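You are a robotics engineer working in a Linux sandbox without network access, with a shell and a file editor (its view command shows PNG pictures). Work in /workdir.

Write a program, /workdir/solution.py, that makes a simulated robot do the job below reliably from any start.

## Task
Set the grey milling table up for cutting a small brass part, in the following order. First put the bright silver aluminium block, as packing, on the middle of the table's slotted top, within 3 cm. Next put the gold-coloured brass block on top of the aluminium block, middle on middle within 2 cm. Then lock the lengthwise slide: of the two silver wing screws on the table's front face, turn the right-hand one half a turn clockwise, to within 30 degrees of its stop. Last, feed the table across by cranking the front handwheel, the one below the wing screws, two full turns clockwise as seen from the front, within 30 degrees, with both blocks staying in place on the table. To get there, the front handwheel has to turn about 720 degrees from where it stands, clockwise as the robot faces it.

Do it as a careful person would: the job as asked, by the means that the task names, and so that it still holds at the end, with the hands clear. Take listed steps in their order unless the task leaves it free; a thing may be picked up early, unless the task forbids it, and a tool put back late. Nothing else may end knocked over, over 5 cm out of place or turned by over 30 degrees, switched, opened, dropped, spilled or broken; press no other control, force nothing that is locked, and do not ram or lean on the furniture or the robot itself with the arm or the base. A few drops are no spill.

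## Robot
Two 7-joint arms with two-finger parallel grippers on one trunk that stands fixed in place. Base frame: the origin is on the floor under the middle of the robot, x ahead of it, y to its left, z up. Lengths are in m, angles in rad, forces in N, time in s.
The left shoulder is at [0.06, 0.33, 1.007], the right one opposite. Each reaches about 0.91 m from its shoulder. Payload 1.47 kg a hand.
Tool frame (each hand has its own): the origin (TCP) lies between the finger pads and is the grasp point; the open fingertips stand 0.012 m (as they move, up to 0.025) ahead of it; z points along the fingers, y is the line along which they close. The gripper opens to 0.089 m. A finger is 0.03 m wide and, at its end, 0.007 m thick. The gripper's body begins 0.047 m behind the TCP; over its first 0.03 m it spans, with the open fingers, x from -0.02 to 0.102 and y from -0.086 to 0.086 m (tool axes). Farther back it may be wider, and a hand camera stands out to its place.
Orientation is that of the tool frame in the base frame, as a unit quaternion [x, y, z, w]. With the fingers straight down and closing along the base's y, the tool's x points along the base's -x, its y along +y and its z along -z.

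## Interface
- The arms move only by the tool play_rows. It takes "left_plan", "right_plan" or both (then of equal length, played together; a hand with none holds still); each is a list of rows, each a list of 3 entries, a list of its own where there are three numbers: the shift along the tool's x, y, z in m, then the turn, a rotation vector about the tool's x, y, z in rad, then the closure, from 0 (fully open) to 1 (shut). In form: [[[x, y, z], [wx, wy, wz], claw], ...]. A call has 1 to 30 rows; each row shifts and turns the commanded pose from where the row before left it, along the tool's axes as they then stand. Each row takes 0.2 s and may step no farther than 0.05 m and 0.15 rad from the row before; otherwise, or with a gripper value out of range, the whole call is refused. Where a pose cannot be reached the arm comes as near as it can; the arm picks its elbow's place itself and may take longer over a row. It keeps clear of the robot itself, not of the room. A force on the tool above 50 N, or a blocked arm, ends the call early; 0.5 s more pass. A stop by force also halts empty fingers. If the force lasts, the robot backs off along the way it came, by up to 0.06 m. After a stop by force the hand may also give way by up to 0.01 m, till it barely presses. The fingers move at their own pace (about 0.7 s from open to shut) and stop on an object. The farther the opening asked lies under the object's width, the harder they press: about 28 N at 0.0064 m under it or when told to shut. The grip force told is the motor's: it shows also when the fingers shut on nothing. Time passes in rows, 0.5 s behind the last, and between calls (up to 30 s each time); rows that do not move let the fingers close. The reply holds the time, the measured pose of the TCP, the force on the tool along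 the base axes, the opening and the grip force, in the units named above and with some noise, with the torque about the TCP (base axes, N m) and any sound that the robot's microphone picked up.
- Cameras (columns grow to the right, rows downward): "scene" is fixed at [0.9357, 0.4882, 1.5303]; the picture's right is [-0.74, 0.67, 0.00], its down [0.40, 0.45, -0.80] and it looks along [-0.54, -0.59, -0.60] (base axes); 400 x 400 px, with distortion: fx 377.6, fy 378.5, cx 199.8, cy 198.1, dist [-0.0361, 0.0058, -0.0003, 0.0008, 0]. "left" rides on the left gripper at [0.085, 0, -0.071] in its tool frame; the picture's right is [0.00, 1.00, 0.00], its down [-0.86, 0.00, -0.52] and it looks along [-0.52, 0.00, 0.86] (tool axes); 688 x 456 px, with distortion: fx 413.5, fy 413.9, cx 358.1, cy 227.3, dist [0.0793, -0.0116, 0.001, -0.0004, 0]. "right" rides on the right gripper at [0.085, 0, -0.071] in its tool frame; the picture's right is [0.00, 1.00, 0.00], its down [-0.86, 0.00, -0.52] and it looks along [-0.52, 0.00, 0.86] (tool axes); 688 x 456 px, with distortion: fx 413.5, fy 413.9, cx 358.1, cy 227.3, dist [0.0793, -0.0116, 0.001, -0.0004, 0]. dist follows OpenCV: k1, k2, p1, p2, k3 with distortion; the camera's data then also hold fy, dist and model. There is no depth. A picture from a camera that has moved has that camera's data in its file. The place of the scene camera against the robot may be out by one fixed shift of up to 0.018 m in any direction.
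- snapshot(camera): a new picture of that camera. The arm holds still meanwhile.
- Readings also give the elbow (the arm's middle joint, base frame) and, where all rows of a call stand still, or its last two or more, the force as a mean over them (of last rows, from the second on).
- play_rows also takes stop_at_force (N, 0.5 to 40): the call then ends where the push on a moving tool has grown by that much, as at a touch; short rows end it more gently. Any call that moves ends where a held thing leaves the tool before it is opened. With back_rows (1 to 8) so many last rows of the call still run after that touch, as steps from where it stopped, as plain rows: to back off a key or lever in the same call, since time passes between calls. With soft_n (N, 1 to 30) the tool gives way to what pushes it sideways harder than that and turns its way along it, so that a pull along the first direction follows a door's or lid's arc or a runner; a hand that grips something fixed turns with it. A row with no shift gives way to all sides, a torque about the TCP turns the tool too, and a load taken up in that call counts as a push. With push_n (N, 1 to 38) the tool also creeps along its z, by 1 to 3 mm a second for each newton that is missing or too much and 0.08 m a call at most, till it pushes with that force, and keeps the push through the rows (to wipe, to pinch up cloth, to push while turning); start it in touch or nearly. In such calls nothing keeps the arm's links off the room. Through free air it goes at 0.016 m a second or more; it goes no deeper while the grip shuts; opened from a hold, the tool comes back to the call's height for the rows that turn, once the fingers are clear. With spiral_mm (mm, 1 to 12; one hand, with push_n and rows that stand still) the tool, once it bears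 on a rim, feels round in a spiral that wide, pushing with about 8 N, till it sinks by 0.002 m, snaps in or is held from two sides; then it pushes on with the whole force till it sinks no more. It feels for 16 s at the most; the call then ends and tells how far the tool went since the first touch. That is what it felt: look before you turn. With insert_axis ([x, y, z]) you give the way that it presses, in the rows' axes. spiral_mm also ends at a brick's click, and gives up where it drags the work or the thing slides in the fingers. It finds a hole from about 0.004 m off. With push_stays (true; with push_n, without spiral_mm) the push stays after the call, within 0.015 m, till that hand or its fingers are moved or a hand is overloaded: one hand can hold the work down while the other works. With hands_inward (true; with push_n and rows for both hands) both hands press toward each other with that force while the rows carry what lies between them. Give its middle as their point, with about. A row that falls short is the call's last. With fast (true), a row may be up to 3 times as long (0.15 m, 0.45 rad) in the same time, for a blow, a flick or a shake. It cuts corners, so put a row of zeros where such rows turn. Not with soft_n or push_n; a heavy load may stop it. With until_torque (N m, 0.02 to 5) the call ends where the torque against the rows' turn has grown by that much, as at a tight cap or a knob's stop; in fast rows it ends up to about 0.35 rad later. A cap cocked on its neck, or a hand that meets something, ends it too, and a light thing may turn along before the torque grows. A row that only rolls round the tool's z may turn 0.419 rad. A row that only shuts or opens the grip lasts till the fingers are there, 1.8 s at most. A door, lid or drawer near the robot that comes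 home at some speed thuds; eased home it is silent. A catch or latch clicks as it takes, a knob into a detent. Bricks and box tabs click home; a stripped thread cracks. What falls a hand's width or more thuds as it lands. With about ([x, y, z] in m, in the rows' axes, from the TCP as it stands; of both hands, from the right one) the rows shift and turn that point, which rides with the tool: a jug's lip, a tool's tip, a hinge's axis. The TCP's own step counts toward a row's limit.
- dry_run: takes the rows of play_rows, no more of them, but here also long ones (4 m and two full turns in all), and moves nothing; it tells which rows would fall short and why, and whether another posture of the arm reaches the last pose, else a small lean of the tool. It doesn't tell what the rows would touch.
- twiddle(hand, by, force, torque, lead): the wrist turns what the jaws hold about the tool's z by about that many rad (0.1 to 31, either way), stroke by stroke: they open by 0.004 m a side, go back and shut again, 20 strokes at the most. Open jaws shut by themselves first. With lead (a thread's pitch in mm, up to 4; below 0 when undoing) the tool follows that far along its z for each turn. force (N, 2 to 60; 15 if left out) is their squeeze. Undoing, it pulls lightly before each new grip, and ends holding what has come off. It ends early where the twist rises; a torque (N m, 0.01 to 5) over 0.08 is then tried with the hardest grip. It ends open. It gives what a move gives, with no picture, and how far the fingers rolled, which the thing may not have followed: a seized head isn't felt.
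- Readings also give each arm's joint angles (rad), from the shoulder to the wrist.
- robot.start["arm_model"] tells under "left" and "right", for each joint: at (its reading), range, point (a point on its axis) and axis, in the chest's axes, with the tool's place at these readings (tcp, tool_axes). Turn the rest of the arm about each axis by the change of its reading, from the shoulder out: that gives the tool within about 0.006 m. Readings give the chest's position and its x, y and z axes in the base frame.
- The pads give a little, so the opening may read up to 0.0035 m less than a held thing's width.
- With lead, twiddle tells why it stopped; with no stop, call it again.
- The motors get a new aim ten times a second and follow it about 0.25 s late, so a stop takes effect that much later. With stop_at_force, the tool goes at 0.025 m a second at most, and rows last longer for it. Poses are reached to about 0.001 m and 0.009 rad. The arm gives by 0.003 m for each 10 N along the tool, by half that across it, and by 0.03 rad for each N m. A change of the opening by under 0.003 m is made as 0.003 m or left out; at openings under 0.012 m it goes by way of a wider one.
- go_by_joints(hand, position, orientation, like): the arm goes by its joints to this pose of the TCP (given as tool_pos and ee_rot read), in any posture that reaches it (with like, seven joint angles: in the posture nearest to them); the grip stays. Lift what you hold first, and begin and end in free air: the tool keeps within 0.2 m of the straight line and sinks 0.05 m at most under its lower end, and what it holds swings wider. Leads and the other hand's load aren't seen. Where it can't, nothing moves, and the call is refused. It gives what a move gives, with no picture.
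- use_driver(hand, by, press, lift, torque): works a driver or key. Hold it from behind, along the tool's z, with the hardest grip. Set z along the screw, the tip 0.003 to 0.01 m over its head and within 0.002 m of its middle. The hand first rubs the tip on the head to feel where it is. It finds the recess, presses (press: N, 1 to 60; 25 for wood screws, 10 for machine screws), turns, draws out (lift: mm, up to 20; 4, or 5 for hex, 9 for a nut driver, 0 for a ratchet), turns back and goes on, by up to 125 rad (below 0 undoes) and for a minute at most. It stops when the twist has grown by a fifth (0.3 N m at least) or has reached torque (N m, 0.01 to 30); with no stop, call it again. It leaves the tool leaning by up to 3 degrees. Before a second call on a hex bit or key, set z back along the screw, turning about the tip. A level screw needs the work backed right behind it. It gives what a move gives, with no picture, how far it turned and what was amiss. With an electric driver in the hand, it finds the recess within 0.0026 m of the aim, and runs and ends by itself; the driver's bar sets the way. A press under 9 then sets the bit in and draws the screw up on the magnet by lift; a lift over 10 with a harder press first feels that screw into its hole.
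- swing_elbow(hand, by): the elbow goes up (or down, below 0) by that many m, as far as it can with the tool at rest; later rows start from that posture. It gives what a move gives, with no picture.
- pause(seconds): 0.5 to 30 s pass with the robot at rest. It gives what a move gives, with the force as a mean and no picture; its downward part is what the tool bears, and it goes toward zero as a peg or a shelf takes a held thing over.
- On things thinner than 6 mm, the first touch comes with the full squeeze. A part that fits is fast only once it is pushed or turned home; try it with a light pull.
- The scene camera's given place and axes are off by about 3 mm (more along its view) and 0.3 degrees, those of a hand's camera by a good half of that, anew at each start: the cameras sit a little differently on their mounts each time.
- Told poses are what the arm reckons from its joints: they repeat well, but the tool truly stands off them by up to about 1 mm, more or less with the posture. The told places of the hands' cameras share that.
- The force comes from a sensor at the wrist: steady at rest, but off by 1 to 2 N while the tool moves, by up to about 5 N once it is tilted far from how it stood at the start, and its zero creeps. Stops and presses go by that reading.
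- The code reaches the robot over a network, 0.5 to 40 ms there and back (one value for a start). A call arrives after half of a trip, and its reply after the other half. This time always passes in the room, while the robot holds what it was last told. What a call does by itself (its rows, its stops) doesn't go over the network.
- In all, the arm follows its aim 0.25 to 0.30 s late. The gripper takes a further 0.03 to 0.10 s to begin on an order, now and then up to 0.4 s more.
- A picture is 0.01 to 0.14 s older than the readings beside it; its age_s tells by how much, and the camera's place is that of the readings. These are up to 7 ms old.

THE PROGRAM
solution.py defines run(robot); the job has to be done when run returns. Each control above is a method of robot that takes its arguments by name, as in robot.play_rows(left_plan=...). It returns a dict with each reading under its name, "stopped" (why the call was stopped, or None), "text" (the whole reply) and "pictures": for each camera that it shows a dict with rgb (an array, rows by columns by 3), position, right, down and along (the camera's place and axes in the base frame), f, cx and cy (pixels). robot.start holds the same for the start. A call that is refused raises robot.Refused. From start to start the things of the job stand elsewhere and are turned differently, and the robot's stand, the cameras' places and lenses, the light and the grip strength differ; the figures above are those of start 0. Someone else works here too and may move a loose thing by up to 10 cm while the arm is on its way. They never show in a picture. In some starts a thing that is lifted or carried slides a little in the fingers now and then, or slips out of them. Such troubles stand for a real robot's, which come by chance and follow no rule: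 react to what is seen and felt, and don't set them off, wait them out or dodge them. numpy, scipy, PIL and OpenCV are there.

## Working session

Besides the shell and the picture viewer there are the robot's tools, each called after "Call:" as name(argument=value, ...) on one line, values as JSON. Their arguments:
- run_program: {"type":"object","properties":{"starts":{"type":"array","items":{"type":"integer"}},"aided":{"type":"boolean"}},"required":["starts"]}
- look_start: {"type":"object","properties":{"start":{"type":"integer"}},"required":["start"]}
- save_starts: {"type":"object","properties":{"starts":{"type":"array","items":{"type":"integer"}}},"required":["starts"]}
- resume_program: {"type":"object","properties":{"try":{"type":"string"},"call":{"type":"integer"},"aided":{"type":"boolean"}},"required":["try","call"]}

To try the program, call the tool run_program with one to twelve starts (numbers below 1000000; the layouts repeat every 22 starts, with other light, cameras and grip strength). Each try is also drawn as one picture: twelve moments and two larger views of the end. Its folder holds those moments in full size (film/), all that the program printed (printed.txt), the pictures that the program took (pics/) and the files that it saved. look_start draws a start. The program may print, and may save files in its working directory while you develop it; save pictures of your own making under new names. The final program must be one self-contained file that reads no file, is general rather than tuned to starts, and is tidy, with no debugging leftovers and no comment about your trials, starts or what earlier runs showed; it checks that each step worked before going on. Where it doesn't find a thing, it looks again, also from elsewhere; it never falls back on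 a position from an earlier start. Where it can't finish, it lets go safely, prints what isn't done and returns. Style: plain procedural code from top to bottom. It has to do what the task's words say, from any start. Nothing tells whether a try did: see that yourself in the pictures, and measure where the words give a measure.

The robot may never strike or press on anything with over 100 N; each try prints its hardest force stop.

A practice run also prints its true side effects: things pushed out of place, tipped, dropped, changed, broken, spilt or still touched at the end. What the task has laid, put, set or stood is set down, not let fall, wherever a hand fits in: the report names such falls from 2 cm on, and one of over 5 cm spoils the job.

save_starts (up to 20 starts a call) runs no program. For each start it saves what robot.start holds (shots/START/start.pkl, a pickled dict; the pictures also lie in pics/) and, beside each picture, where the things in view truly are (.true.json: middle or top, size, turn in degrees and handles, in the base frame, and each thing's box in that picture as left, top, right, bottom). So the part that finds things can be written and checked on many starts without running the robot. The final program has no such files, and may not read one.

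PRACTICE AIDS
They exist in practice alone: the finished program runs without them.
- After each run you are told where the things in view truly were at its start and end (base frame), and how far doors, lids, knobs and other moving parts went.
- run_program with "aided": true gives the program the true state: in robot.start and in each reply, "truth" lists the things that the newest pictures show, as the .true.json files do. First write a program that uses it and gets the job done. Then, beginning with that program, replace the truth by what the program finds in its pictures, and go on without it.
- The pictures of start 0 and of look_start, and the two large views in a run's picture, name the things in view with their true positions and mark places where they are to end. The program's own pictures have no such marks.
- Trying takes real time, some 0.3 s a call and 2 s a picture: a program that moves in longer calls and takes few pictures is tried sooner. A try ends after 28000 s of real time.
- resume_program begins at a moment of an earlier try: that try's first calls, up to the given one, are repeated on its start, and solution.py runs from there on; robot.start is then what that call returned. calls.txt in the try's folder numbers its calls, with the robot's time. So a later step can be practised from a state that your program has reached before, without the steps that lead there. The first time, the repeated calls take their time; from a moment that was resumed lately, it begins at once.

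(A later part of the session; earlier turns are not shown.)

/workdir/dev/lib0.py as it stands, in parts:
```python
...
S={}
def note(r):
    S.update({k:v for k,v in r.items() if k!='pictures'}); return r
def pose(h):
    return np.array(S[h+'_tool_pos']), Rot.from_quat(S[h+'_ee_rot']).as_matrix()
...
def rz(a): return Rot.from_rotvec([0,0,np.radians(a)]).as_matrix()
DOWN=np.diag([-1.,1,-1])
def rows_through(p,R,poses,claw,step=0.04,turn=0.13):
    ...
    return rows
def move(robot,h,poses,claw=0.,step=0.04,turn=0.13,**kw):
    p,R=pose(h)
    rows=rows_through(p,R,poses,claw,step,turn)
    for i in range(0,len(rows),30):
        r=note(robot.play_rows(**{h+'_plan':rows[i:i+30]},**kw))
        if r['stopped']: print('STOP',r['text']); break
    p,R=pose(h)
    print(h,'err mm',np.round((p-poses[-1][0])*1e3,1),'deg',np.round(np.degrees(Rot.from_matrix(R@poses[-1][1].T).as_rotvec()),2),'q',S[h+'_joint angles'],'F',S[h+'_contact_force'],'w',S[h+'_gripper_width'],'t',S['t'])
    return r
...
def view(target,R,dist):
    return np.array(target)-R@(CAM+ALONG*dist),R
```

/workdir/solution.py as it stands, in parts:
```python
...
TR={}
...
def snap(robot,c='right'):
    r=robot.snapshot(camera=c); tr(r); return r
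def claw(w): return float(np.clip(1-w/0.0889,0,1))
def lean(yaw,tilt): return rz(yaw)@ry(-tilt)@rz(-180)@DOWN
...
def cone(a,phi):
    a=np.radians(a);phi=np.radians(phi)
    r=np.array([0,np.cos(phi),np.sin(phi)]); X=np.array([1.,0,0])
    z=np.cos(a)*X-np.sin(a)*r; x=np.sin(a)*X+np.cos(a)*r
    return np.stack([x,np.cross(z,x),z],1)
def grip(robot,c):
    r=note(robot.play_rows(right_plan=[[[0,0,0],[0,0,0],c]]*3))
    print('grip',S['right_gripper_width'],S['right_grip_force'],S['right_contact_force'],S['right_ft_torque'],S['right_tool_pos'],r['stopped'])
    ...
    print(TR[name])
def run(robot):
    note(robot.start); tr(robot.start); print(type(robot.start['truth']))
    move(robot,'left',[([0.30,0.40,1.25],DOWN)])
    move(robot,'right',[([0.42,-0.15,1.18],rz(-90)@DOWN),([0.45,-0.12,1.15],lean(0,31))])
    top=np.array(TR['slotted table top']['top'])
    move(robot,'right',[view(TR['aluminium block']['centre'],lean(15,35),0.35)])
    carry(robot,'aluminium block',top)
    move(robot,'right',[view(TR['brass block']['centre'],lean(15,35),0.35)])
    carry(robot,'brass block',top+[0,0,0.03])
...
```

```bash
cd /workdir; cut -c1-210 runs/005_start0/printed.txt | grep -vE "^(left|chest|right_(ee|el|joint|tool))" | head -130
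```

```text
<class 'list'>
right err mm [ 0.4  0.2 -0.1] deg [0.19 0.15 0.17] q [0.55, -0.457, 0.061, 2.138, -0.316, 1.026, 0.716] F [0.5, -0.5, 0.6] w 0.0889 t 7.7
right err mm [-0.9  0.3  0.1] deg [-0.4  -0.13 -0.32] q [0.641, -0.571, -0.138, 2.309, -0.302, 0.822, 0.384] F [0.2, -0.2, -0.1] w 0.0889 t 8.8
aluminium block {'name': 'aluminium block', 'centre': [0.514, -0.139, 0.895], 'size': [0.04, 0.06, 0.03], 'yaw': -71.0, 'tilt': 0, 'foot_top_z': [0.88, 0.91]} 19.0 0.04
right err mm [ 0.5  0.5 -0. ] deg [0.16 0.06 0.14] q [0.483, -0.342, -0.143, 2.611, -0.487, 0.093, 0.464] F [0.3, -0.7, -0.1] w 0.0598 t 10.3
right err mm [ 0.1  0.8 -0.5] deg [0.22 0.08 0.29] q [-0.773, -0.147, 1.098, 2.719, -0.346, -0.319, 0.415] F [0.1, -0.4, 0.1] w 0.0598 t 11.9
grip 0.0399 27.8 [-0.8, -0.6, 0.1] [0.03, 0.07, 0.02] [0.5089, -0.1412, 0.9121] None
right err mm [-0.2 -0.1 -0.1] deg [-0.04  0.18 -0.31] q [-0.251, -0.192, 0.518, 2.672, -0.656, -0.188, 0.667] F [0.1, -0.3, -1.9] w 0.0399 t 14.1
t: 14.1
right_contact_force: [0.1, -0.3, -1.9]
right_ft_torque: [0.05, 0.03, 0.03]
right_gripper_width: 0.0399
right_grip_force: 27.4
right joints allow a turn about the tool's z of: [4.363, -4.538]
right err mm [-0.1  0.1  2.2] deg [ 0.15 -0.39 -0.04] q [0.682, 0.456, -0.192, 1.506, 0.171, 0.398, -0.106] F [-1.2, -0.8, -2.2] w 0.0399 t 17.7
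STOP t: 20.8
right_contact_force: [-0.1, -0.1, 0.8]
right_ft_torque: [0.0, 0.11, 0.0]
right_gripper_width: 0.0399
right_grip_force: 28.2
right joints allow a turn about the tool's z of: [3.665, -3.665]
stopped in row 12 (right hand): the force on the tool changed by as much as was asked; the commanded pose now lies on the row's line, as far along as the tool got
right err mm [-1.   0.2  5.5] deg [ 0.3  -0.2  -0.22] q [0.672, 0.473, -0.175, 1.557, 0.183, 0.33, -0.117] F [-0.1, -0.1, 0.8] w 0.0399 t 20.8
grip 0.0605 0.1 [0.2, -0.1, 0.3] [-0.01, 0.06, 0.02] [0.7095, 0.0441, 1.0442] None
right err mm [ 0.5  0.3 -0.3] deg [-0.02  0.09  0.05] q [0.714, 0.197, -0.211, 1.656, 0.086, 0.51, -0.056] F [0.0, -0.5, 0.1] w 0.0605 t 24.2
{'name': 'aluminium block', 'centre': [0.714, 0.047, 1.027], 'size': [0.04, 0.06, 0.03], 'yaw': -61.0, 'tilt': 0, 'foot_top_z': [1.012, 1.042]}
right err mm [-0.4  0.9  0.3] deg [-0.04 -0.34  0.15] q [0.73, -0.503, -0.052, 2.265, -0.354, 0.834, 0.578] F [0.2, -0.5, 0.4] w 0.0886 t 26.1
brass block {'name': 'brass block', 'centre': [0.491, -0.071, 0.892], 'size': [0.025, 0.05, 0.025], 'yaw': -90.0, 'tilt': 0, 'foot_top_z': [0.88, 0.905]} 0.0 0.025
right err mm [-0.8 -1.7  0.3] deg [ 0.19  0.48 -0.17] q [0.428, -0.274, 0.202, 2.429, -0.901, 0.492, 1.353] F [0.2, -0.7, 0.1] w 0.0451 t 28.2
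right err mm [-0.2  0.2  0.8] deg [-0.21  0.08 -0.09] q [0.325, -0.059, 0.284, 2.452, -1.412, 0.41, 1.868] F [-0.3, -0.2, 0.1] w 0.0451 t 30.0
grip 0.0248 27.7 [-0.2, -0.5, 0.1] [0.04, 0.0, 0.03] [0.4845, -0.071, 0.9131] None
right err mm [-0.6 -0.1 -1.1] deg [ 0.15 -0.13 -0.06] q [0.333, -0.133, 0.276, 2.461, -1.265, 0.407, 1.723] F [0.1, -0.5, -2.8] w 0.0248 t 32.3
t: 32.3
right_contact_force: [0.1, -0.5, -2.8]
right_ft_torque: [0.05, 0.02, 0.04]
right_gripper_width: 0.0248
right_grip_force: 27.9
right joints allow a turn about the tool's z of: [1.222, -4.712]
right err mm [-0.1  1.2  0.3] deg [-0.21 -0.22  0.08] q [0.38, 0.442, 0.178, 1.438, -0.15, 0.482, 0.089] F [-0.6, -0.6, -2.1] w 0.0248 t 35.9
STOP t: 38.1
right_contact_force: [0.6, -0.3, 0.4]
right_ft_torque: [0.01, 0.14, 0.05]
right_gripper_width: 0.0248
right_grip_force: 28.2
right joints allow a turn about the tool's z of: [3.491, -3.491]
stopped in row 8 (right hand): the force on the tool changed by as much as was asked; the commanded pose now lies on the row's line, as far along as the tool got
right err mm [ 0.7  0.4 17.6] deg [ 0.04 -0.16  0.06] q [0.379, 0.449, 0.178, 1.47, -0.152, 0.442, 0.091] F [0.6, -0.3, 0.4] w 0.0248 t 38.1
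grip 0.0444 0.0 [0.4, -0.4, 0.5] [0.02, 0.11, 0.05] [0.7102, 0.0442, 1.0866] None
right err mm [-0.3  0.4  0.3] deg [-0.02  0.09  0.05] q [0.33, 0.194, 0.215, 1.573, -0.072, 0.595, 0.044] F [-0.1, -1.1, 0.0] w 0.0444 t 41.1
{'name': 'brass block', 'centre': [0.715, 0.047, 1.055], 'size': [0.025, 0.05, 0.025], 'yaw': -60.0, 'tilt': 0, 'foot_top_z': [1.042, 1.067]}
right err mm [ 0.5 -0.1 -0.4] deg [-0.16  0.11  0.02] q [0.646, 0.005, 0.236, 2.272, -1.834, 0.881, 2.274] F [0.4, 0.2, 0.1] w 0.0497 t 43.0
{'name': 'right wing screw', 'centre': [0.614, 0.009, 0.981], 'handles': [[0.608, 0.009, 0.981]], 'moves': 'turns', 'axis': [1.0, 0.0, 0.0], 'pivot': [0.629, 0.009, 0.981], 'now': 0.0, 'shut_open': [0.0, 180.0]
right err mm [-0.7  0.6  0.2] deg [-0.02  0.12 -0.08] q [0.574, 0.15, 0.211, 1.937, -1.073, 0.794, 1.389] F [-0.1, -0.2, 0.5] w 0.0437 t 44.4
right err mm [ 0.2 -0.6  1. ] deg [ 0.03 -0.1  -0.16] q [0.552, 0.237, 0.18, 1.895, -1.136, 0.735, 1.424] F [1.1, -1.3, 2.2] w 0.043 t 46.7
grip 0.0325 27.8 [-2.1, -0.6, 2.7] [0.04, 0.02, -0.07] [0.5915, 0.0119, 0.9961] None
right err mm [-0.8  0.5  0.8] deg [-0.1  -0.01 -0.05] q [0.504, 0.194, 0.161, 1.967, -1.138, 0.557, 1.531] F [-2.3, 0.5, 3.1] w 0.0325 t 49.0
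[0.01, 0.02, -0.09]
right err mm [-0.7  0.1  0.9] deg [0.17 0.02 0.01] q [0.461, 0.164, 0.127, 2.028, -1.185, 0.361, 1.677] F [-4.0, 0.6, 3.8] w 0.0325 t 49.9
[0.01, -0.02, -0.06]
right err mm [-0.8 -0.2  0.7] deg [0.06 0.03 0.24] q [0.435, 0.161, 0.077, 2.058, -1.328, 0.173, 1.902] F [-6.4, -1.2, 5.7] w 0.0325 t 50.9
[0.02, -0.01, -0.01]
right err mm [-0.5  0.2  0.3] deg [ 0.04 -0.31  0.24] q [0.422, 0.187, 0.024, 2.002, -1.789, 0.019, 2.456] F [-7.3, -3.2, 7.3] w 0.0325 t 51.9
[0.03, 0.03, 0.15]
right err mm [-0.2  0.3  0.7] deg [-0.18 -0.03 -0.07] q [-0.133, 0.248, 0.628, 1.948, -2.368, 0.058, 3.068] F [-7.6, -1.8, 7.9] w 0.0325 t 52.9
[0.03, -0.09, 0.12]
{'name': 'right wing screw', 'centre': [0.614, 0.009, 0.981], 'handles': [[0.608, 0.009, 0.981]], 'moves': 'turns', 'axis': [1.0, 0.0, 0.0], 'pivot': [0.629, 0.009, 0.981], 'now': 48.9, 'shut_open': [0.0, 180.0
grip 0.0403 0.0 [0.0, -0.1, 0.3] [0.0, 0.04, 0.02] [0.5922, -0.0002, 0.993] None
right err mm [ 4.4 -1.3 -3.7] deg [-0.43  0.46 -0.69] q [-0.36, 0.126, 0.826, 2.042, -2.342, 0.01, 3.079] F [0.7, -0.6, 0.2] w 0.0403 t 56.2
right err mm [-1.4 -0.4 -0.6] deg [0.38 0.11 0.44] q [-0.188, -0.007, 1.065, 2.281, -1.843, 0.867, 2.29] F [0.1, -0.4, 0.4] w 0.0504 t 58.1
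{'name': 'right wing screw', 'centre': [0.614, 0.009, 0.981], 'handles': [[0.608, 0.009, 0.981]], 'moves': 'turns', 'axis': [1.0, 0.0, 0.0], 'pivot': [0.629, 0.009, 0.981], 'now': 49.0, 'shut_open': [0.0, 180.0
right err mm [ 1.3 -0.2  0.3] deg [-0.11 -0.25 -0.34] q [-0.052, 0.358, 1.042, 1.827, -1.312, 1.166, 1.388] F [-0.2, -0.2, 0.1] w 0.0262 t 60.5
right err mm [-0.6 -0.3 -0.1] deg [0.19 0.02 0.13] q [-0.045, 0.431, 0.986, 1.812, -1.384, 1.121, 1.398] F [0.2, -0.3, 0.4] w 0.0262 t 61.8
grip 0.0028 25.9 [-0.2, 1.2, 2.8] [0.0, 0.05, 0.0] [0.5885, 0.0168, 1.0051] None
{'name': 'right wing screw', 'centre': [0.614, 0.009, 0.981], 'handles': [[0.608, 0.009, 0.981]], 'moves': 'turns', 'axis': [1.0, 0.0, 0.0], 'pivot': [0.629, 0.009, 0.981], 'now': 79.9, 'shut_open': [0.0, 180.0
right err mm [-1.   0.5  1.6] deg [-0.06 -0.04  0.06] q [-0.188, 0.375, 1.051, 1.885, -1.361, 0.941, 1.501] F [-3.7, -1.5, 5.1] w 0.0028 t 64.4
[0.03, -0.13, 0.04]
right err mm [-0.7  0.6  1.6] deg [-0.41 -0.05  0.08] q [-0.307, 0.316, 1.073, 1.96, -1.349, 0.735, 1.609] F [-4.3, -0.6, 6.6] w 0.0032 t 65.3
[-0.01, -0.07, 0.12]
right err mm [-0.6  0.8  1.5] deg [ 0.18 -0.18  0.  ] q [-0.4, 0.269, 1.07, 2.025, -1.389, 0.515, 1.77] F [-6.7, -2.1, 9.9] w 0.0032 t 66.5
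[-0.14, -0.11, 0.14]
right err mm [-0.6  1.5  1.6] deg [ 0.11 -0.31  0.45] q [-0.456, 0.251, 1.035, 2.059, -1.524, 0.316, 1.988] F [-7.1, -0.9, 12.6] w 0.0038 t 67.4
[-0.03, -0.17, 0.21]
right err mm [-0.8  2.1  2. ] deg [ 0.28 -0.33  0.18] q [-0.487, 0.274, 1.009, 2.046, -1.836, 0.18, 2.379] F [-6.3, 2.1, 14.9] w 0.0046 t 68.3
[-0.02, -0.23, 0.25]
right err mm [-0.7  2.4  2.6] deg [-0.13 -0.27  0.35] q [-0.648, 0.391, 1.182, 2.03, -2.231, 0.182, 2.78] F [-6.8, 4.1, 19.7] w 0.0046 t 69.2
[0.02, -0.29, 0.27]
right err mm [-0.8  1.9  3.1] deg [ 0.53 -0.37  0.09] q [-0.841, 0.716, 1.436, 2.096, -2.471, 0.349, 2.869] F [-5.3, 7.6, 22.2] w 0.0049 t 70.2
[0.16, -0.44, 0.34]
right err mm [-0.6  1.3  3.5] deg [ 0.26 -0.38 -0.03] q [-0.902, 1.03, 1.522, 2.154, -2.644, 0.466, 2.869] F [-0.8, 13.1, 24.6] w 0.0049 t 71.2
[0.21, -0.53, 0.36]
145.1
right err mm [-0.5 -0.1  3.2] deg [ 0.26 -0.4   0.47] q [-0.93, 1.353, 1.553, 2.185, -2.81, 0.52, 2.833] F [1.0, 16.4, 29.3] w 0.0046 t 72.1
[0.23, -0.6, 0.44]
156.7
right err mm [-0.7 -0.1  3.6] deg [ 0.37 -0.6  -0.04] q [-0.946, 1.674, 1.566, 2.201, -2.972, 0.539, 2.789] F [4.8, 20.2, 35.9] w 0.0049 t 73.1
[0.28, -0.71, 0.49]
165.0
STOP t: 74.5
right_contact_force: [0.4, -0.2, -1.5]
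right_ft_torque: [0.11, -0.11, 0.08]
right_gripper_width: 0.0
right_grip_force: 20.9
right joints allow a turn about the tool's z of: [0.349, -5.585]
the right wrist leant on something, up to 69 N
hardest press of base, trunk or arm so far: 46 N
stops so far: 1, the hardest at 50 N
stopped in row 2 (right hand): the force on the tool passed its limit at 50 N (the readings are from after the stop); the commanded pose is now the measured one
right err mm [ -2.4 -11.2  -5.1] deg [ 0.22  0.62 -0.98] q [-0.995, 2.021, 1.55, 2.211, -3.089, 0.51, 2.683] F [0.4, -0.2, -1.5] w 0.0 t 74.5
[0.11, -0.11, 0.08]
179.8
grip 0.0123 0.1 [-1.5, -0.7, 2.6] [0.02, 0.01, 0.1] [0.5867, -0.0252, 0.9736] None
right err mm [ 2.1  0.3 -2.7] deg [-0.26  0.21 -0.28] q [-1.141, 2.039, 1.492, 2.342, -3.051, 0.517, 2.627] F [0.3, -0.2, -0.1] w 0.0129 t 76.9
right err mm [-0.4 -0.1  0.6] deg [0.03 0.07 0.07] q [-1.091, 1.934, 1.641, 2.37, -2.88, 0.593, 2.62] F [0.6, -0.5, -0.2] w 0.0129 t 77.8
right err mm [ 0.1  0.5 -0.1] deg [-0.11 -0.05 -0.23] q [-0.543, 0.906, 1.721, 2.342, -2.243, 1.641, 1.957] F [0.2, -0.6, -0.4] w 0.05 t 81.1
{'name': 'right wing screw', 'centre': [0.614, 0.009, 0.981], 'handles': [[0.608, 0.009, 0.981]], 'moves': 'turns', 'axis': [1.0, 0.0, 0.0], 'pivot': [0.629, 0.009, 0.981], 'now': 179.8, 'shut_open': [0.0, 180.
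right err mm [ 0.  -0.6 -0.2] deg [ 0.   0.2 -0. ] q [-0.213, 1.035, 1.73, 2.07, -1.824, 1.702, 1.862] F [0.0, -0.8, -0.4] w 0.036 t 82.8
right err mm [0.2 0.5 0.2] deg [-0.05  0.2   0.1 ] q [-0.208, 1.093, 1.613, 2.019, -1.93, 1.614, 1.834] F [0.3, -0.6, -0.3] w 0.036 t 84.2
grip 0.0161 27.9 [-0.9, -2.1, -0.3] [0.09, 0.02, 0.06] [0.4891, 0.0912, 0.9391] None
right err mm [0.  0.  0.1] deg [-0.15  0.35  0.06] q [-0.291, 1.058, 1.719, 2.04, -1.864, 1.637, 1.773] F [0.2, -0.3, -5.8] w 0.0161 t 87.8
90.0
right err mm [-0.1  2.4  5.2] deg [ 0.12 -0.52  0.3 ] q [-0.449, 1.079, 1.761, 2.187, -1.894, 1.607, 1.792] F [1.6, 4.0, 0.0] w 0.0161 t 90.2
169.1
right err mm [ 0.  -1.8  0.1] deg [-0.1  -0.67 -0.05] q [-0.365, 1.107, 1.637, 2.18, -1.972, 1.592, 1.868] F [-0.9, -1.7, 3.7] w 0.0161 t 92.5
266.6
right err mm [-0.1 -1.7 -4.2] deg [-0.16  0.71 -0.2 ] q [-0.211, 1.11, 1.616, 2.025, -1.936, 1.625, 1.834] F [-1.6, -3.3, -3.4] w 0.0161 t 95.0
352.1
right err mm [ 0.   1.4 -0.3] deg [-0.16  0.35 -0.2 ] q [-0.284, 1.054, 1.714, 2.035, -1.862, 1.637, 1.778] F [-1.0, 0.6, -4.5] w 0.0161 t 97.4
447.4
right err mm [0.  0.6 1.8] deg [ 0.31 -0.67  0.14] q [-0.45, 1.094, 1.759, 2.197, -1.911, 1.618, 1.798] F [-1.2, 0.7, 2.0] w 0.0161 t 99.7
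535.4
```

View /workdir/runs/005_start0/film.png

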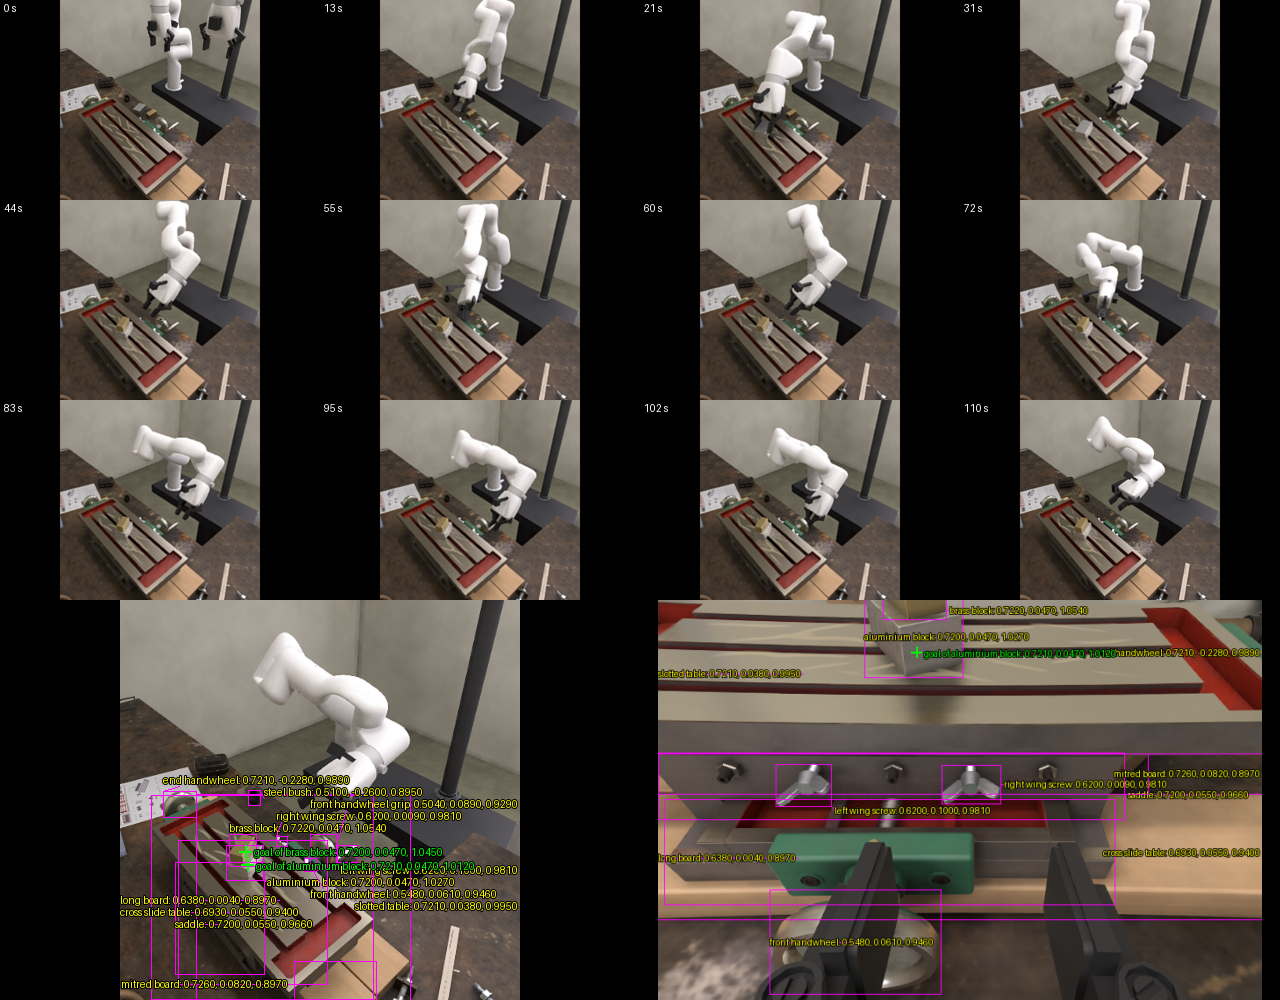

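```bash
cd /workdir; sed -n 28,45p runs/005_start0/calls.txt; python3 - <<'E'
s=open('dev/lib0.py').read()
a=s.index('def move('); b=s.index('CAM=')
s=s[:a]+'''CMD={}
def move(robot,h,poses,claw=0.,step=0.04,turn=0.13,quiet=False,**kw):
    p,R=CMD.get(h) or pose(h)
    rows=rows_through(p,R,poses,claw,step,turn)
    CMD[h]=(np.array(poses[-1][0],float),poses[-1][1])
    for i in range(0,len(rows),30):
        r=note(robot.play_rows(**{h+'_plan':rows[i:i+30]},**kw))
        extra=[l for l in r['text'].split('\\n') if not l.startswith(('t:','left','right_','right joints','chest'))]
        if extra: print('  NOTE',extra)
        if r['stopped'] or 'commanded pose' in r['text']: CMD[h]=pose(h); break
    p,R=pose(h)
    if not quiet: print(h,'err mm',np.round((p-poses[-1][0])*1e3,1),'deg',np.round(np.degrees(Rot.from_matrix(R@poses[-1][1].T).as_rotvec()),1),'q',np.round(S[h+'_joint angles'],2).tolist(),'F',S[h+'_contact_force'],'w',S[h+'_gripper_width'],'t',S['t'])
    return r
'''+s[b:]
t=open('solution.py').read()
s+=t[t.index('TR={}'):t.index('def run(')]
open('dev/lib0.py','w').write(s)
E
cat dev/lib0.py > solution.py; cat >> solution.py <<'E'
def run(robot):
    note(robot.start)
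    s=np.array([0.629,0.009,0.981])
    def at(a,phi,depth,rad):
        R=cone(a,phi); return s+[depth,rad*np.cos(np.radians(phi)),rad*np.sin(np.radians(phi))]-R[:,2]*0.025,R
    def look():
        move(robot,'right',[view(s+[-0.02,0,0],lean(0,55),0.2)],claw(0.05)); snap(robot); print(TR['right wing screw']['now'])
    def tq(phi):
        note(robot.pause(seconds=0.6)); F=np.array(S['right_contact_force']); T=np.array(S['right_ft_torque']); p,R=pose('right')
        snap(robot)
        print('  phi',phi,'now',TR['right wing screw']['now'],'Taxis %.3f'%(T+np.cross(p-s,F))[0],'F',F,'w',S['right_gripper_width'],'q',np.round(S['right_joint angles'],2).tolist())
    def stroke(a,p0,p1,depth,rad,w,w2):
        p,R=at(a,p0,depth,rad)
        move(robot,'right',[(p-R[:,2]*0.04,R)],claw(w)); tq(p0)
        move(robot,'right',[(p,R)],claw(w),step=0.01); tq(p0)
        grip(robot,1.); tq(p0)
        for phi in range(p0+10,p1+1,10):
            move(robot,'right',[at(a,phi-5,depth,rad),at(a,phi,depth,rad)],1.,turn=0.09,quiet=True); tq(phi)
            if np.linalg.norm(S['right_contact_force'])>25 or abs(S['right_ft_torque'][0])>0.8: break
        grip(robot,claw(w2)); tq(phi)
        p,R=CMD['right']; move(robot,'right',[(p-R[:,2]*0.04,R)],claw(w2))
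        look()
    look()
    stroke(45,80,120,-0.019,-0.001,0.046,0.042)
    stroke(45,75,125,-0.020,0.002,0.030,0.016)
    stroke(45,100,130,-0.020,0.002,0.030,0.016)
E
```

```text
28 39.6 s play_rows
29 41.1 s play_rows
30 41.1 s snapshot
31 43.0 s play_rows
32 43.0 s snapshot
33 44.4 s play_rows
34 44.4 s snapshot
35 46.7 s play_rows
36 46.7 s snapshot
37 48.0 s play_rows
38 48.1 s snapshot
39 49.0 s play_rows
40 49.9 s play_rows
41 50.9 s play_rows
42 51.9 s play_rows
43 52.9 s play_rows
44 52.9 s snapshot
45 55.1 s play_rows
```

Call:
resume_program(try="runs/005_start0", call=30, aided=true)

```text
start 0: the program ran to its end; ended at 111 s after 83 calls; force stops 0; side effects: none; picture: runs/006_start0/film.png
truly, at the start (base frame, m): aluminium block middle [0.514, -0.139, 0.895], turned -71.0 degrees; slotted table top top [0.715, 0.047, 1.012], turned -90.0 degrees; brass block middle [0.491, -0.071, 0.892], turned -90.0 degrees; right wing screw middle [0.614, 0.009, 0.981], turned to 0.0 degrees (shut 0.0, open 180.0); front handwheel middle [0.547, 0.061, 0.946], turned to -0.1 degrees (shut 0.0, open 360.0); steel bush middle [0.51, -0.26, 0.895], turned -90.0 degrees; front handwheel grip middle [0.504, 0.092, 0.934], turned to 0.0 degrees (shut 0.0, open 360.0); left wing screw middle [0.614, 0.1, 0.981], turned to 0.0 degrees (shut 0.0, open 180.0); end handwheel middle [0.714, -0.228, 0.989], turned to 0.0 degrees (shut 0.0, open 360.0); long board middle [0.638, 0.004, 0.897], turned -90.0 degrees; slotted table middle [0.715, 0.039, 0.995], slid to -0.0 (shut -0.095, open 0.115)
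truly, at the end (base frame, m): aluminium block middle [0.714, 0.047, 1.027], turned -61.0 degrees; slotted table top top [0.715, 0.047, 1.012], turned -90.0 degrees; brass block middle [0.715, 0.047, 1.055], turned -60.0 degrees; right wing screw middle [0.614, 0.009, 0.981], turned to 127.6 degrees (shut 0.0, open 180.0); front handwheel middle [0.547, 0.061, 0.946], turned to -0.2 degrees (shut 0.0, open 360.0); left wing screw middle [0.614, 0.1, 0.981], turned to 0.0 degrees (shut 0.0, open 180.0); front handwheel grip middle [0.504, 0.091, 0.934], turned to 0.0 degrees (shut 0.0, open 360.0); long board middle [0.638, 0.004, 0.897], turned -90.0 degrees; slotted table middle [0.715, 0.038, 0.995], slid to -0.0 (shut -0.095, open 0.115); saddle middle [0.714, 0.055, 0.966], slid to -0.0 (shut -0.025, open 0.075); cross slide table middle [0.693, 0.055, 0.94], turned -90.0 degrees; mitred board middle [0.726, 0.082, 0.897], turned -90.0 degrees; end handwheel middle [0.715, -0.228, 0.989], turned to 0.1 degrees (shut 0.0, open 360.0); steel bush middle [0.51, -0.26, 0.895], turned -90.0 degrees; narrow bench drawer middle [0.65, 0.152, 0.773], slid to 0.0 (shut 0.0, open 0.3); wide bench drawer middle [0.641, -0.168, 0.768], slid to 0.0 (shut 0.0, open 0.3)
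truly, parts that move: right wing screw turns from 0 (shut) to 180 (open) degrees: 0 at the start, 0 to 127.6 on the way, 127.6 at the end; front handwheel turns from 0 (shut) to 360 (open) degrees: -0.1 at the start, -0.2 to -0.1 on the way, -0.2 at the end; front handwheel grip turns from 0 (shut) to 360 (open) degrees: 0 at the start, 0 to 0 on the way, 0 at the end; left wing screw turns from 0 (shut) to 180 (open) degrees: 0 at the start, 0 to 0 on the way, 0 at the end; end handwheel turns from 0 (shut) to 360 (open) degrees: 0 at the start, 0 to 0.1 on the way, 0.1 at the end; slotted table slides from -95 (shut) to 115 (open) mm: -0 at the start, -0 to -0 on the way, -0 at the end; short bolt's clamp plate slides from 0 (shut) to 66 (open) mm: 11 at the start, 11 to 11 on the way, 11 at the end; saddle slides from -25 (shut) to 75 (open) mm: -0 at the start, -0 to -0 on the way, -0 at the end
 2.9] w 0.0028 q [0.56, 0.27, 0.21, 1.82, -1.05, 0.86, 1.29]
  phi 85 now 92.7 Taxis 0.005 F [-1.5 -0.4  2.8] w 0.0028 q [0.51, 0.21, 0.2, 1.91, -1.02, 0.67, 1.36]
  phi 95 now 101.9 Taxis -0.082 F [-2.1 -0.5  2.1] w 0.0032 q [0.46, 0.17, 0.18, 1.99, -1.0, 0.48, 1.45]
  phi 105 now 110.3 Taxis -0.154 F [-1.8 -1.2  3.9] w 0.0032 q [0.41, 0.14, 0.14, 2.06, -1.02, 0.28, 1.56]
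  phi 115 now 117.2 Taxis -0.169 F [-2.3 -0.6  4.2] w 0.0035 q [0.4, 0.14, 0.07, 2.09, -1.18, 0.07, 1.79]
  phi 125 now 120.1 Taxis -0.223 F [-2.2  0.5  6.6] w 0.0049 q [0.4, 0.19, 0.0, 1.97, -1.87, -0.1, 2.57]
grip 0.0161 0.1 [0.2, -0.7, -0.4] [0.09, -0.01, 0.08] [0.5896, -0.0007, 0.9999] None
  phi 125 now 120.1 Taxis 0.119 F [ 0.1 -0.8 -0.4] w 0.0161 q [0.41, 0.19, -0.01, 1.97, -1.84, -0.11, 2.53]
right err mm [-0.3  0.4 -1.8] deg [-0.3  0.4  0. ] q [0.43, 0.06, -0.05, 2.15, -1.55, -0.12, 2.25] F [0.3, -0.7, -0.2] w 0.0161 t 88.1
right err mm [ 0.  -0.2 -0.3] deg [-0.2  0.2  0. ] q [0.6, -0.02, 0.15, 2.1, -1.21, 0.64, 1.63] F [0.3, -0.4, -0.3] w 0.05 t 90.5
120.1
right err mm [-0.5 -0.1 -0.8] deg [-0.4  0.   0.1] q [0.53, 0.04, 0.09, 2.1, -0.91, 0.41, 1.43] F [-0.2, 0.0, 0.0] w 0.0301 t 91.4
  phi 100 now 120.1 Taxis 0.099 F [ 0.2 -0.6 -0.1] w 0.0301 q [0.53, 0.04, 0.09, 2.1, -0.91, 0.41, 1.43]
right err mm [-0.9 -0.6 -1.1] deg [-0.1  0.4 -0.1] q [0.52, 0.15, 0.07, 2.03, -0.98, 0.36, 1.48] F [0.2, -0.8, -0.1] w 0.0301 t 94.6
  phi 100 now 120.1 Taxis 0.117 F [ 0.2 -0.9 -0.1] w 0.0301 q [0.52, 0.15, 0.07, 2.03, -0.98, 0.36, 1.48]
grip 0.0032 25.8 [-2.1, -1.6, -0.3] [0.26, -0.04, -0.01] [0.5899, 0.0056, 1.0] None
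  phi 100 now 109.8 Taxis 0.288 F [-2.2 -1.4 -0.4] w 0.0032 q [0.52, 0.15, 0.06, 2.03, -0.99, 0.36, 1.5]
  phi 110 now 115.8 Taxis -0.118 F [0.6 1.5 1.8] w 0.0032 q [0.49, 0.14, 0.03, 2.08, -1.04, 0.17, 1.63]
  phi 120 now 123.2 Taxis -0.200 F [-0.7  2.1  2.8] w 0.0035 q [0.51, 0.16, -0.09, 2.08, -1.32, -0.03, 1.99]
  phi 130 now 127.5 Taxis -0.231 F [-0.1  3.7  4.7] w 0.0049 q [-0.08, 0.25, 0.55, 1.91, -2.38, -0.04, 3.07]
grip 0.0161 0.0 [0.2, -0.5, -0.5] [0.08, -0.02, 0.07] [0.5899, -0.0018, 0.9975] None
  phi 130 now 127.6 Taxis 0.084 F [ 0.2 -0.6 -0.4] w 0.0161 q [-0.06, 0.24, 0.52, 1.91, -2.35, -0.04, 3.04]
right err mm [-0.3 -0.5 -1.4] deg [-0.1  0.3 -0.3] q [-0.36, 0.12, 0.8, 2.01, -2.35, -0.09, 3.08] F [0.7, -1.6, -0.5] w 0.0161 t 109.0
right err mm [-0.8  0.6 -0.4] deg [0.2 0.2 0.1] q [0.04, -0.03, 0.71, 2.11, -1.2, 0.62, 1.63] F [0.5, -0.8, -0.4] w 0.05 t 110.9
127.6
```

```bash
cd /workdir; cut -c1-190 runs/006_start0/printed.txt | head -22
```

```text
right err mm [-0.2 -0.2  0.5] deg [-0.4  0.1  0.2] q [0.56, -0.02, 0.19, 2.11, -1.21, 0.64, 1.63] F [0.3, -0.2, -0.2] w 0.0497 t 42.8
0.0
right err mm [-0.4  0.3 -0.3] deg [-0.3  0.2  0.1] q [0.57, 0.16, 0.21, 1.9, -0.98, 0.82, 1.3] F [0.5, -0.4, -0.3] w 0.0455 t 43.9
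  phi 80 now 0.0 Taxis 0.072 F [ 0.4 -0.5  0. ] w 0.0455 q [0.57, 0.16, 0.21, 1.9, -0.99, 0.82, 1.31]
right err mm [-0.  -1.  -0.1] deg [-0.3  0.2 -0.1] q [0.55, 0.25, 0.18, 1.86, -1.04, 0.76, 1.33] F [0.0, -0.4, 0.4] w 0.0455 t 46.6
  phi 80 now 0.0 Taxis 0.057 F [ 0.  -0.4  0.2] w 0.0455 q [0.55, 0.25, 0.18, 1.87, -1.04, 0.76, 1.33]
grip 0.0325 28.1 [0.6, 2.1, 0.1] [0.08, 0.05, 0.16] [0.5917, 0.012, 0.9975] None
  phi 80 now 0.4 Taxis 0.028 F [0.4 2.6 0.2] w 0.0325 q [0.55, 0.25, 0.18, 1.87, -1.04, 0.76, 1.33]
  phi 90 now 10.3 Taxis 0.065 F [0.4 2.7 0.1] w 0.0325 q [0.5, 0.2, 0.17, 1.95, -1.01, 0.57, 1.41]
  phi 100 now 20.3 Taxis 0.044 F [0.7 2.8 0. ] w 0.0325 q [0.45, 0.16, 0.14, 2.02, -1.01, 0.37, 1.5]
  phi 110 now 30.5 Taxis -0.011 F [0.2 2.6 0. ] w 0.0325 q [0.41, 0.15, 0.1, 2.08, -1.07, 0.16, 1.65]
  phi 120 now 40.2 Taxis -0.022 F [1.5 3.4 0.3] w 0.0325 q [0.44, 0.18, -0.02, 2.07, -1.35, -0.04, 2.01]
grip 0.0423 0.0 [0.1, -0.8, 0.2] [0.05, 0.04, 0.08] [0.5918, -0.0004, 0.9956] None
  phi 120 now 40.3 Taxis 0.070 F [ 0.  -0.8  0.2] w 0.0423 q [0.44, 0.17, -0.02, 2.07, -1.36, -0.03, 2.02]
right err mm [-0.7 -1.2  0.3] deg [-0.2  0.3 -0.4] q [0.4, 0.02, 0.04, 2.22, -1.12, -0.02, 1.79] F [0.1, -0.2, 0.2] w 0.0423 t 61.9
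right err mm [ 0.5 -0.8 -0.7] deg [ 0.   0.2 -0.3] q [0.55, -0.02, 0.2, 2.1, -1.21, 0.64, 1.64] F [-0.3, -1.0, -0.5] w 0.0504 t 64.2
40.3
right err mm [-0.  -0.1 -0.1] deg [ 0.2  0.2 -0.1] q [0.59, 0.2, 0.24, 1.84, -1.0, 0.92, 1.27] F [-0.5, -0.9, 0.1] w 0.0304 t 65.4
  phi 75 now 40.3 Taxis 0.123 F [-0.1 -0.7  0.1] w 0.0304 q [0.59, 0.2, 0.24, 1.84, -1.0, 0.92, 1.27]
right err mm [-0.9  0.2  0.2] deg [ 0.2  0.2 -0.2] q [0.56, 0.27, 0.21, 1.82, -1.05, 0.86, 1.29] F [0.2, -0.5, 0.0] w 0.0304 t 68.8
  phi 75 now 40.3 Taxis 0.081 F [ 0.2 -0.6  0. ] w 0.0304 q [0.56, 0.27, 0.21, 1.82, -1.05, 0.86, 1.29]
grip 0.0028 25.4 [-1.6, -0.9, 2.7] [0.07, -0.08, 0.03] [0.5896, 0.0147, 1.002] None
```

```bash
cd /workdir; tail -3 runs/006_start0/calls.txt; cat dev/lib0.py > solution.py; cat >> solution.py <<'E'
def run(robot):
    note(robot.start)
    H='left'
    move(robot,'right',[([0.40,-0.35,1.15],lean(20,45))],0.)
    move(robot,H,[([0.36,0.3,1.22],rz(90)@DOWN),([0.45,0.15,1.15],lean(0,40))],claw(0.05))
    s=np.array([0.629,0.009,0.981])
    def at(a,phi,depth,rad,lead=0):
        R=cone(a,phi); f=np.radians(phi)
        return s+[depth,rad*np.cos(f)-lead*np.sin(f),rad*np.sin(f)+lead*np.cos(f)]-R[:,2]*0.025,R
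    bias=[0,0]
    def tq(phi,zero=False):
        note(robot.pause(seconds=0.6)); F=np.array(S[H+'_contact_force']); T=np.array(S[H+'_ft_torque']); p,R=pose(H)
        if zero: bias[:]=[F,T]
        F=F-bias[0];T=T-bias[1]
        snap(robot,H)
        print('  phi',phi,'now',TR['right wing screw']['now'],'Taxis %.3f'%(T+np.cross(p-s,F))[0],'Ftool',np.round(R.T@F,1),'w',S[H+'_gripper_width'],S[H+'_grip_force'],'q',np.round(S[H+'_joint angles'],2).tolist())
    move(robot,H,[view(s+[-0.02,0,0],lean(0,55),0.2)],claw(0.05)); snap(robot,H)
    a,depth,rad=40,-0.020,0.003
    p,R=at(a,120,depth,rad)
    move(robot,H,[(p-R[:,2]*0.04,R)],claw(0.02)); tq(120,True)
    move(robot,H,[(p,R)],claw(0.02),step=0.01); tq(120)
    move(robot,H,[(p,R)]*3,1.); tq(120)
    for phi in range(125,181,5):
        lead=min(0.006,(phi-120)*0.0001+0.002)
        r=move(robot,H,[at(a,phi,depth,rad,lead)],1.,turn=0.045,quiet=True); tq(phi)
        if r['stopped'] or np.linalg.norm(S[H+'_contact_force'])>43: break
    move(robot,H,[at(a,phi-8,depth,rad)],1.,turn=0.045); tq(phi)
    move(robot,H,[CMD[H]]*3,claw(0.013)); tq(phi)
    p,R=CMD[H]; move(robot,H,[(p-R[:,2]*0.04,R)],claw(0.013)); tq(phi)
E
```

```text
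111 109.0 s play_rows
112 110.9 s play_rows
113 110.9 s snapshot
```

Call:
resume_program(try="runs/006_start0", call=113, aided=true)

```text
start 0: the program ran to its end; ended at 160 s after 58 calls; force stops 0; side effects: none; picture: runs/007_start0/film.png
truly, at the start (base frame, m): aluminium block middle [0.514, -0.139, 0.895], turned -71.0 degrees; slotted table top top [0.715, 0.047, 1.012], turned -90.0 degrees; brass block middle [0.491, -0.071, 0.892], turned -90.0 degrees; right wing screw middle [0.614, 0.009, 0.981], turned to 0.0 degrees (shut 0.0, open 180.0); front handwheel middle [0.547, 0.061, 0.946], turned to -0.1 degrees (shut 0.0, open 360.0); steel bush middle [0.51, -0.26, 0.895], turned -90.0 degrees; front handwheel grip middle [0.504, 0.092, 0.934], turned to 0.0 degrees (shut 0.0, open 360.0); left wing screw middle [0.614, 0.1, 0.981], turned to 0.0 degrees (shut 0.0, open 180.0); end handwheel middle [0.714, -0.228, 0.989], turned to 0.0 degrees (shut 0.0, open 360.0); long board middle [0.638, 0.004, 0.897], turned -90.0 degrees; slotted table middle [0.715, 0.039, 0.995], slid to -0.0 (shut -0.095, open 0.115)
truly, at the end (base frame, m): aluminium block middle [0.714, 0.046, 1.027], turned -61.0 degrees; slotted table top top [0.715, 0.047, 1.012], turned -90.0 degrees; brass block middle [0.716, 0.047, 1.055], turned -60.0 degrees; right wing screw middle [0.614, 0.008, 0.981], turned to 144.8 degrees (shut 0.0, open 180.0); front handwheel middle [0.548, 0.06, 0.946], turned to -0.3 degrees (shut 0.0, open 360.0); long board middle [0.638, 0.004, 0.897], turned -90.0 degrees; left wing screw middle [0.614, 0.099, 0.981], turned to 0.0 degrees (shut 0.0, open 180.0); front handwheel grip middle [0.504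, 0.09, 0.934], turned to 0.0 degrees (shut 0.0, open 360.0); slotted table middle [0.715, 0.038, 0.995], slid to -0.0 (shut -0.095, open 0.115); cross slide table middle [0.693, 0.055, 0.94], turned -90.0 degrees; saddle middle [0.715, 0.055, 0.966], slid to -0.0 (shut -0.025, open 0.075); mitred board middle [0.726, 0.082, 0.897], turned -90.0 degrees; steel bush middle [0.51, -0.26, 0.895], turned -90.0 degrees; end handwheel middle [0.716, -0.228, 0.989], turned to 0.1 degrees (shut 0.0, open 360.0); wide bench drawer middle [0.641, -0.168, 0.768], slid to 0.0 (shut 0.0, open 0.3); small engine muffler middle [0.515, -0.482, 0.903], turned -118.0 degrees
truly, parts that move: right wing screw turns from 0 (shut) to 180 (open) degrees: 0 at the start, 0 to 144.8 on the way, 144.8 at the end; front handwheel turns from 0 (shut) to 360 (open) degrees: -0.1 at the start, -0.3 to -0.1 on the way, -0.3 at the end; front handwheel grip turns from 0 (shut) to 360 (open) degrees: 0 at the start, 0 to 0 on the way, 0 at the end; left wing screw turns from 0 (shut) to 180 (open) degrees: 0 at the start, 0 to 0 on the way, 0 at the end; end handwheel turns from 0 (shut) to 360 (open) degrees: 0 at the start, 0 to 0.1 on the way, 0.1 at the end; slotted table slides from -95 (shut) to 115 (open) mm: -0 at the start, -0 to -0 on the way, -0 at the end; saddle slides from -25 (shut) to 75 (open) mm: -0 at the start, -0 to -0 on the way, -0 at the end; narrow bench drawer slides from 0 (shut) to 300 (open) mm: 0 at the start, 0 to 0 on the way, 0 at the end
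 0.1 -0.1 -0.1] w 0.0199 0.0 q [-1.31, -0.7, 1.86, 1.9, -0.39, 0.58, 0.82]
left err mm [0.1 0.2 0.5] deg [0.  0.  0.1] q [-1.31, -0.7, 1.85, 1.9, -0.39, 0.59, 0.83] F [-0.1, 2.7, 0.7] w 0.0032 t 127.4
  phi 120 now 127.6 Taxis -0.106 Ftool [ 0.4 -2.9 -0.2] w 0.0032 25.6 q [-1.31, -0.7, 1.85, 1.9, -0.39, 0.59, 0.83]
  phi 125 now 127.7 Taxis -0.340 Ftool [-1.4 -7.3 -1.9] w 0.0035 26.0 q [-1.32, -0.74, 1.86, 1.87, -0.4, 0.64, 0.8]
  phi 130 now 129.1 Taxis -0.366 Ftool [-2.1 -9.9 -3. ] w 0.0046 26.4 q [-1.33, -0.79, 1.88, 1.83, -0.42, 0.7, 0.77]
  phi 135 now 131.3 Taxis -0.384 Ftool [ -2.7 -11.2  -3.2] w 0.0049 26.9 q [-1.34, -0.82, 1.89, 1.79, -0.43, 0.75, 0.73]
  phi 140 now 134.0 Taxis -0.429 Ftool [ -2.7 -12.3  -3.2] w 0.0053 26.8 q [-1.35, -0.87, 1.9, 1.76, -0.45, 0.79, 0.7]
  phi 145 now 137.3 Taxis -0.431 Ftool [ -3.2 -13.4  -3.6] w 0.0056 27.4 q [-1.36, -0.91, 1.91, 1.74, -0.47, 0.83, 0.66]
  phi 150 now 139.7 Taxis -0.455 Ftool [ -3.9 -14.5  -3.5] w 0.0059 27.4 q [-1.37, -0.94, 1.93, 1.7, -0.51, 0.88, 0.65]
  phi 155 now 142.2 Taxis -0.507 Ftool [ -4.2 -16.6  -3.8] w 0.0063 28.0 q [-1.38, -0.97, 1.94, 1.68, -0.53, 0.92, 0.61]
  phi 160 now 143.7 Taxis -0.534 Ftool [ -4.6 -18.5  -3.8] w 0.0066 27.8 q [-1.39, -1.02, 1.94, 1.65, -0.55, 0.96, 0.57]
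  phi 165 now 144.4 Taxis -0.505 Ftool [ -6.5 -19.5  -4.6] w 0.0077 27.4 q [-1.39, -1.05, 1.94, 1.64, -0.57, 0.98, 0.54]
  phi 170 now 144.5 Taxis -0.494 Ftool [ -5.1 -19.7  -2.5] w 0.008 28.4 q [-1.4, -1.09, 1.94, 1.62, -0.6, 1.01, 0.5]
  phi 175 now 144.6 Taxis -0.499 Ftool [ -7.1 -21.   -2.7] w 0.0088 27.8 q [-1.4, -1.14, 1.94, 1.6, -0.62, 1.03, 0.47]
  phi 180 now 144.7 Taxis -0.485 Ftool [ -5.7 -21.7  -2.1] w 0.0091 27.8 q [-1.4, -1.17, 1.94, 1.6, -0.65, 1.04, 0.44]
left err mm [-0.4 -0.1  6.9] deg [ 0.  -0.8  0.1] q [-1.4, -1.09, 1.95, 1.62, -0.63, 1.02, 0.49] F [-4.0, 3.8, 9.7] w 0.008 t 154.6
  phi 180 now 144.8 Taxis -0.287 Ftool [ -3.7 -10.6  -1.3] w 0.008 27.7 q [-1.4, -1.09, 1.95, 1.62, -0.63, 1.02, 0.49]
left err mm [-0.4 -0.1  6.9] deg [-0.1 -0.7  0.1] q [-1.4, -1.09, 1.95, 1.62, -0.62, 1.02, 0.49] F [-0.5, 0.8, -0.4] w 0.0123 t 157.4
  phi 180 now 144.8 Taxis -0.010 Ftool [-0.4 -0.4  0.1] w 0.0123 0.1 q [-1.4, -1.09, 1.95, 1.62, -0.62, 1.02, 0.49]
left err mm [-0.5 -0.7  0.6] deg [ 0.2 -0.1 -0.1] q [-1.34, -1.1, 1.97, 1.59, -0.59, 1.09, 0.47] F [-1.5, 0.3, -0.2] w 0.0123 t 159.4
  phi 180 now 144.8 Taxis -0.032 Ftool [-0.6 -0.5  0.1] w 0.0123 0.2 q [-1.34, -1.1, 1.97, 1.59, -0.59, 1.09, 0.47]
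```

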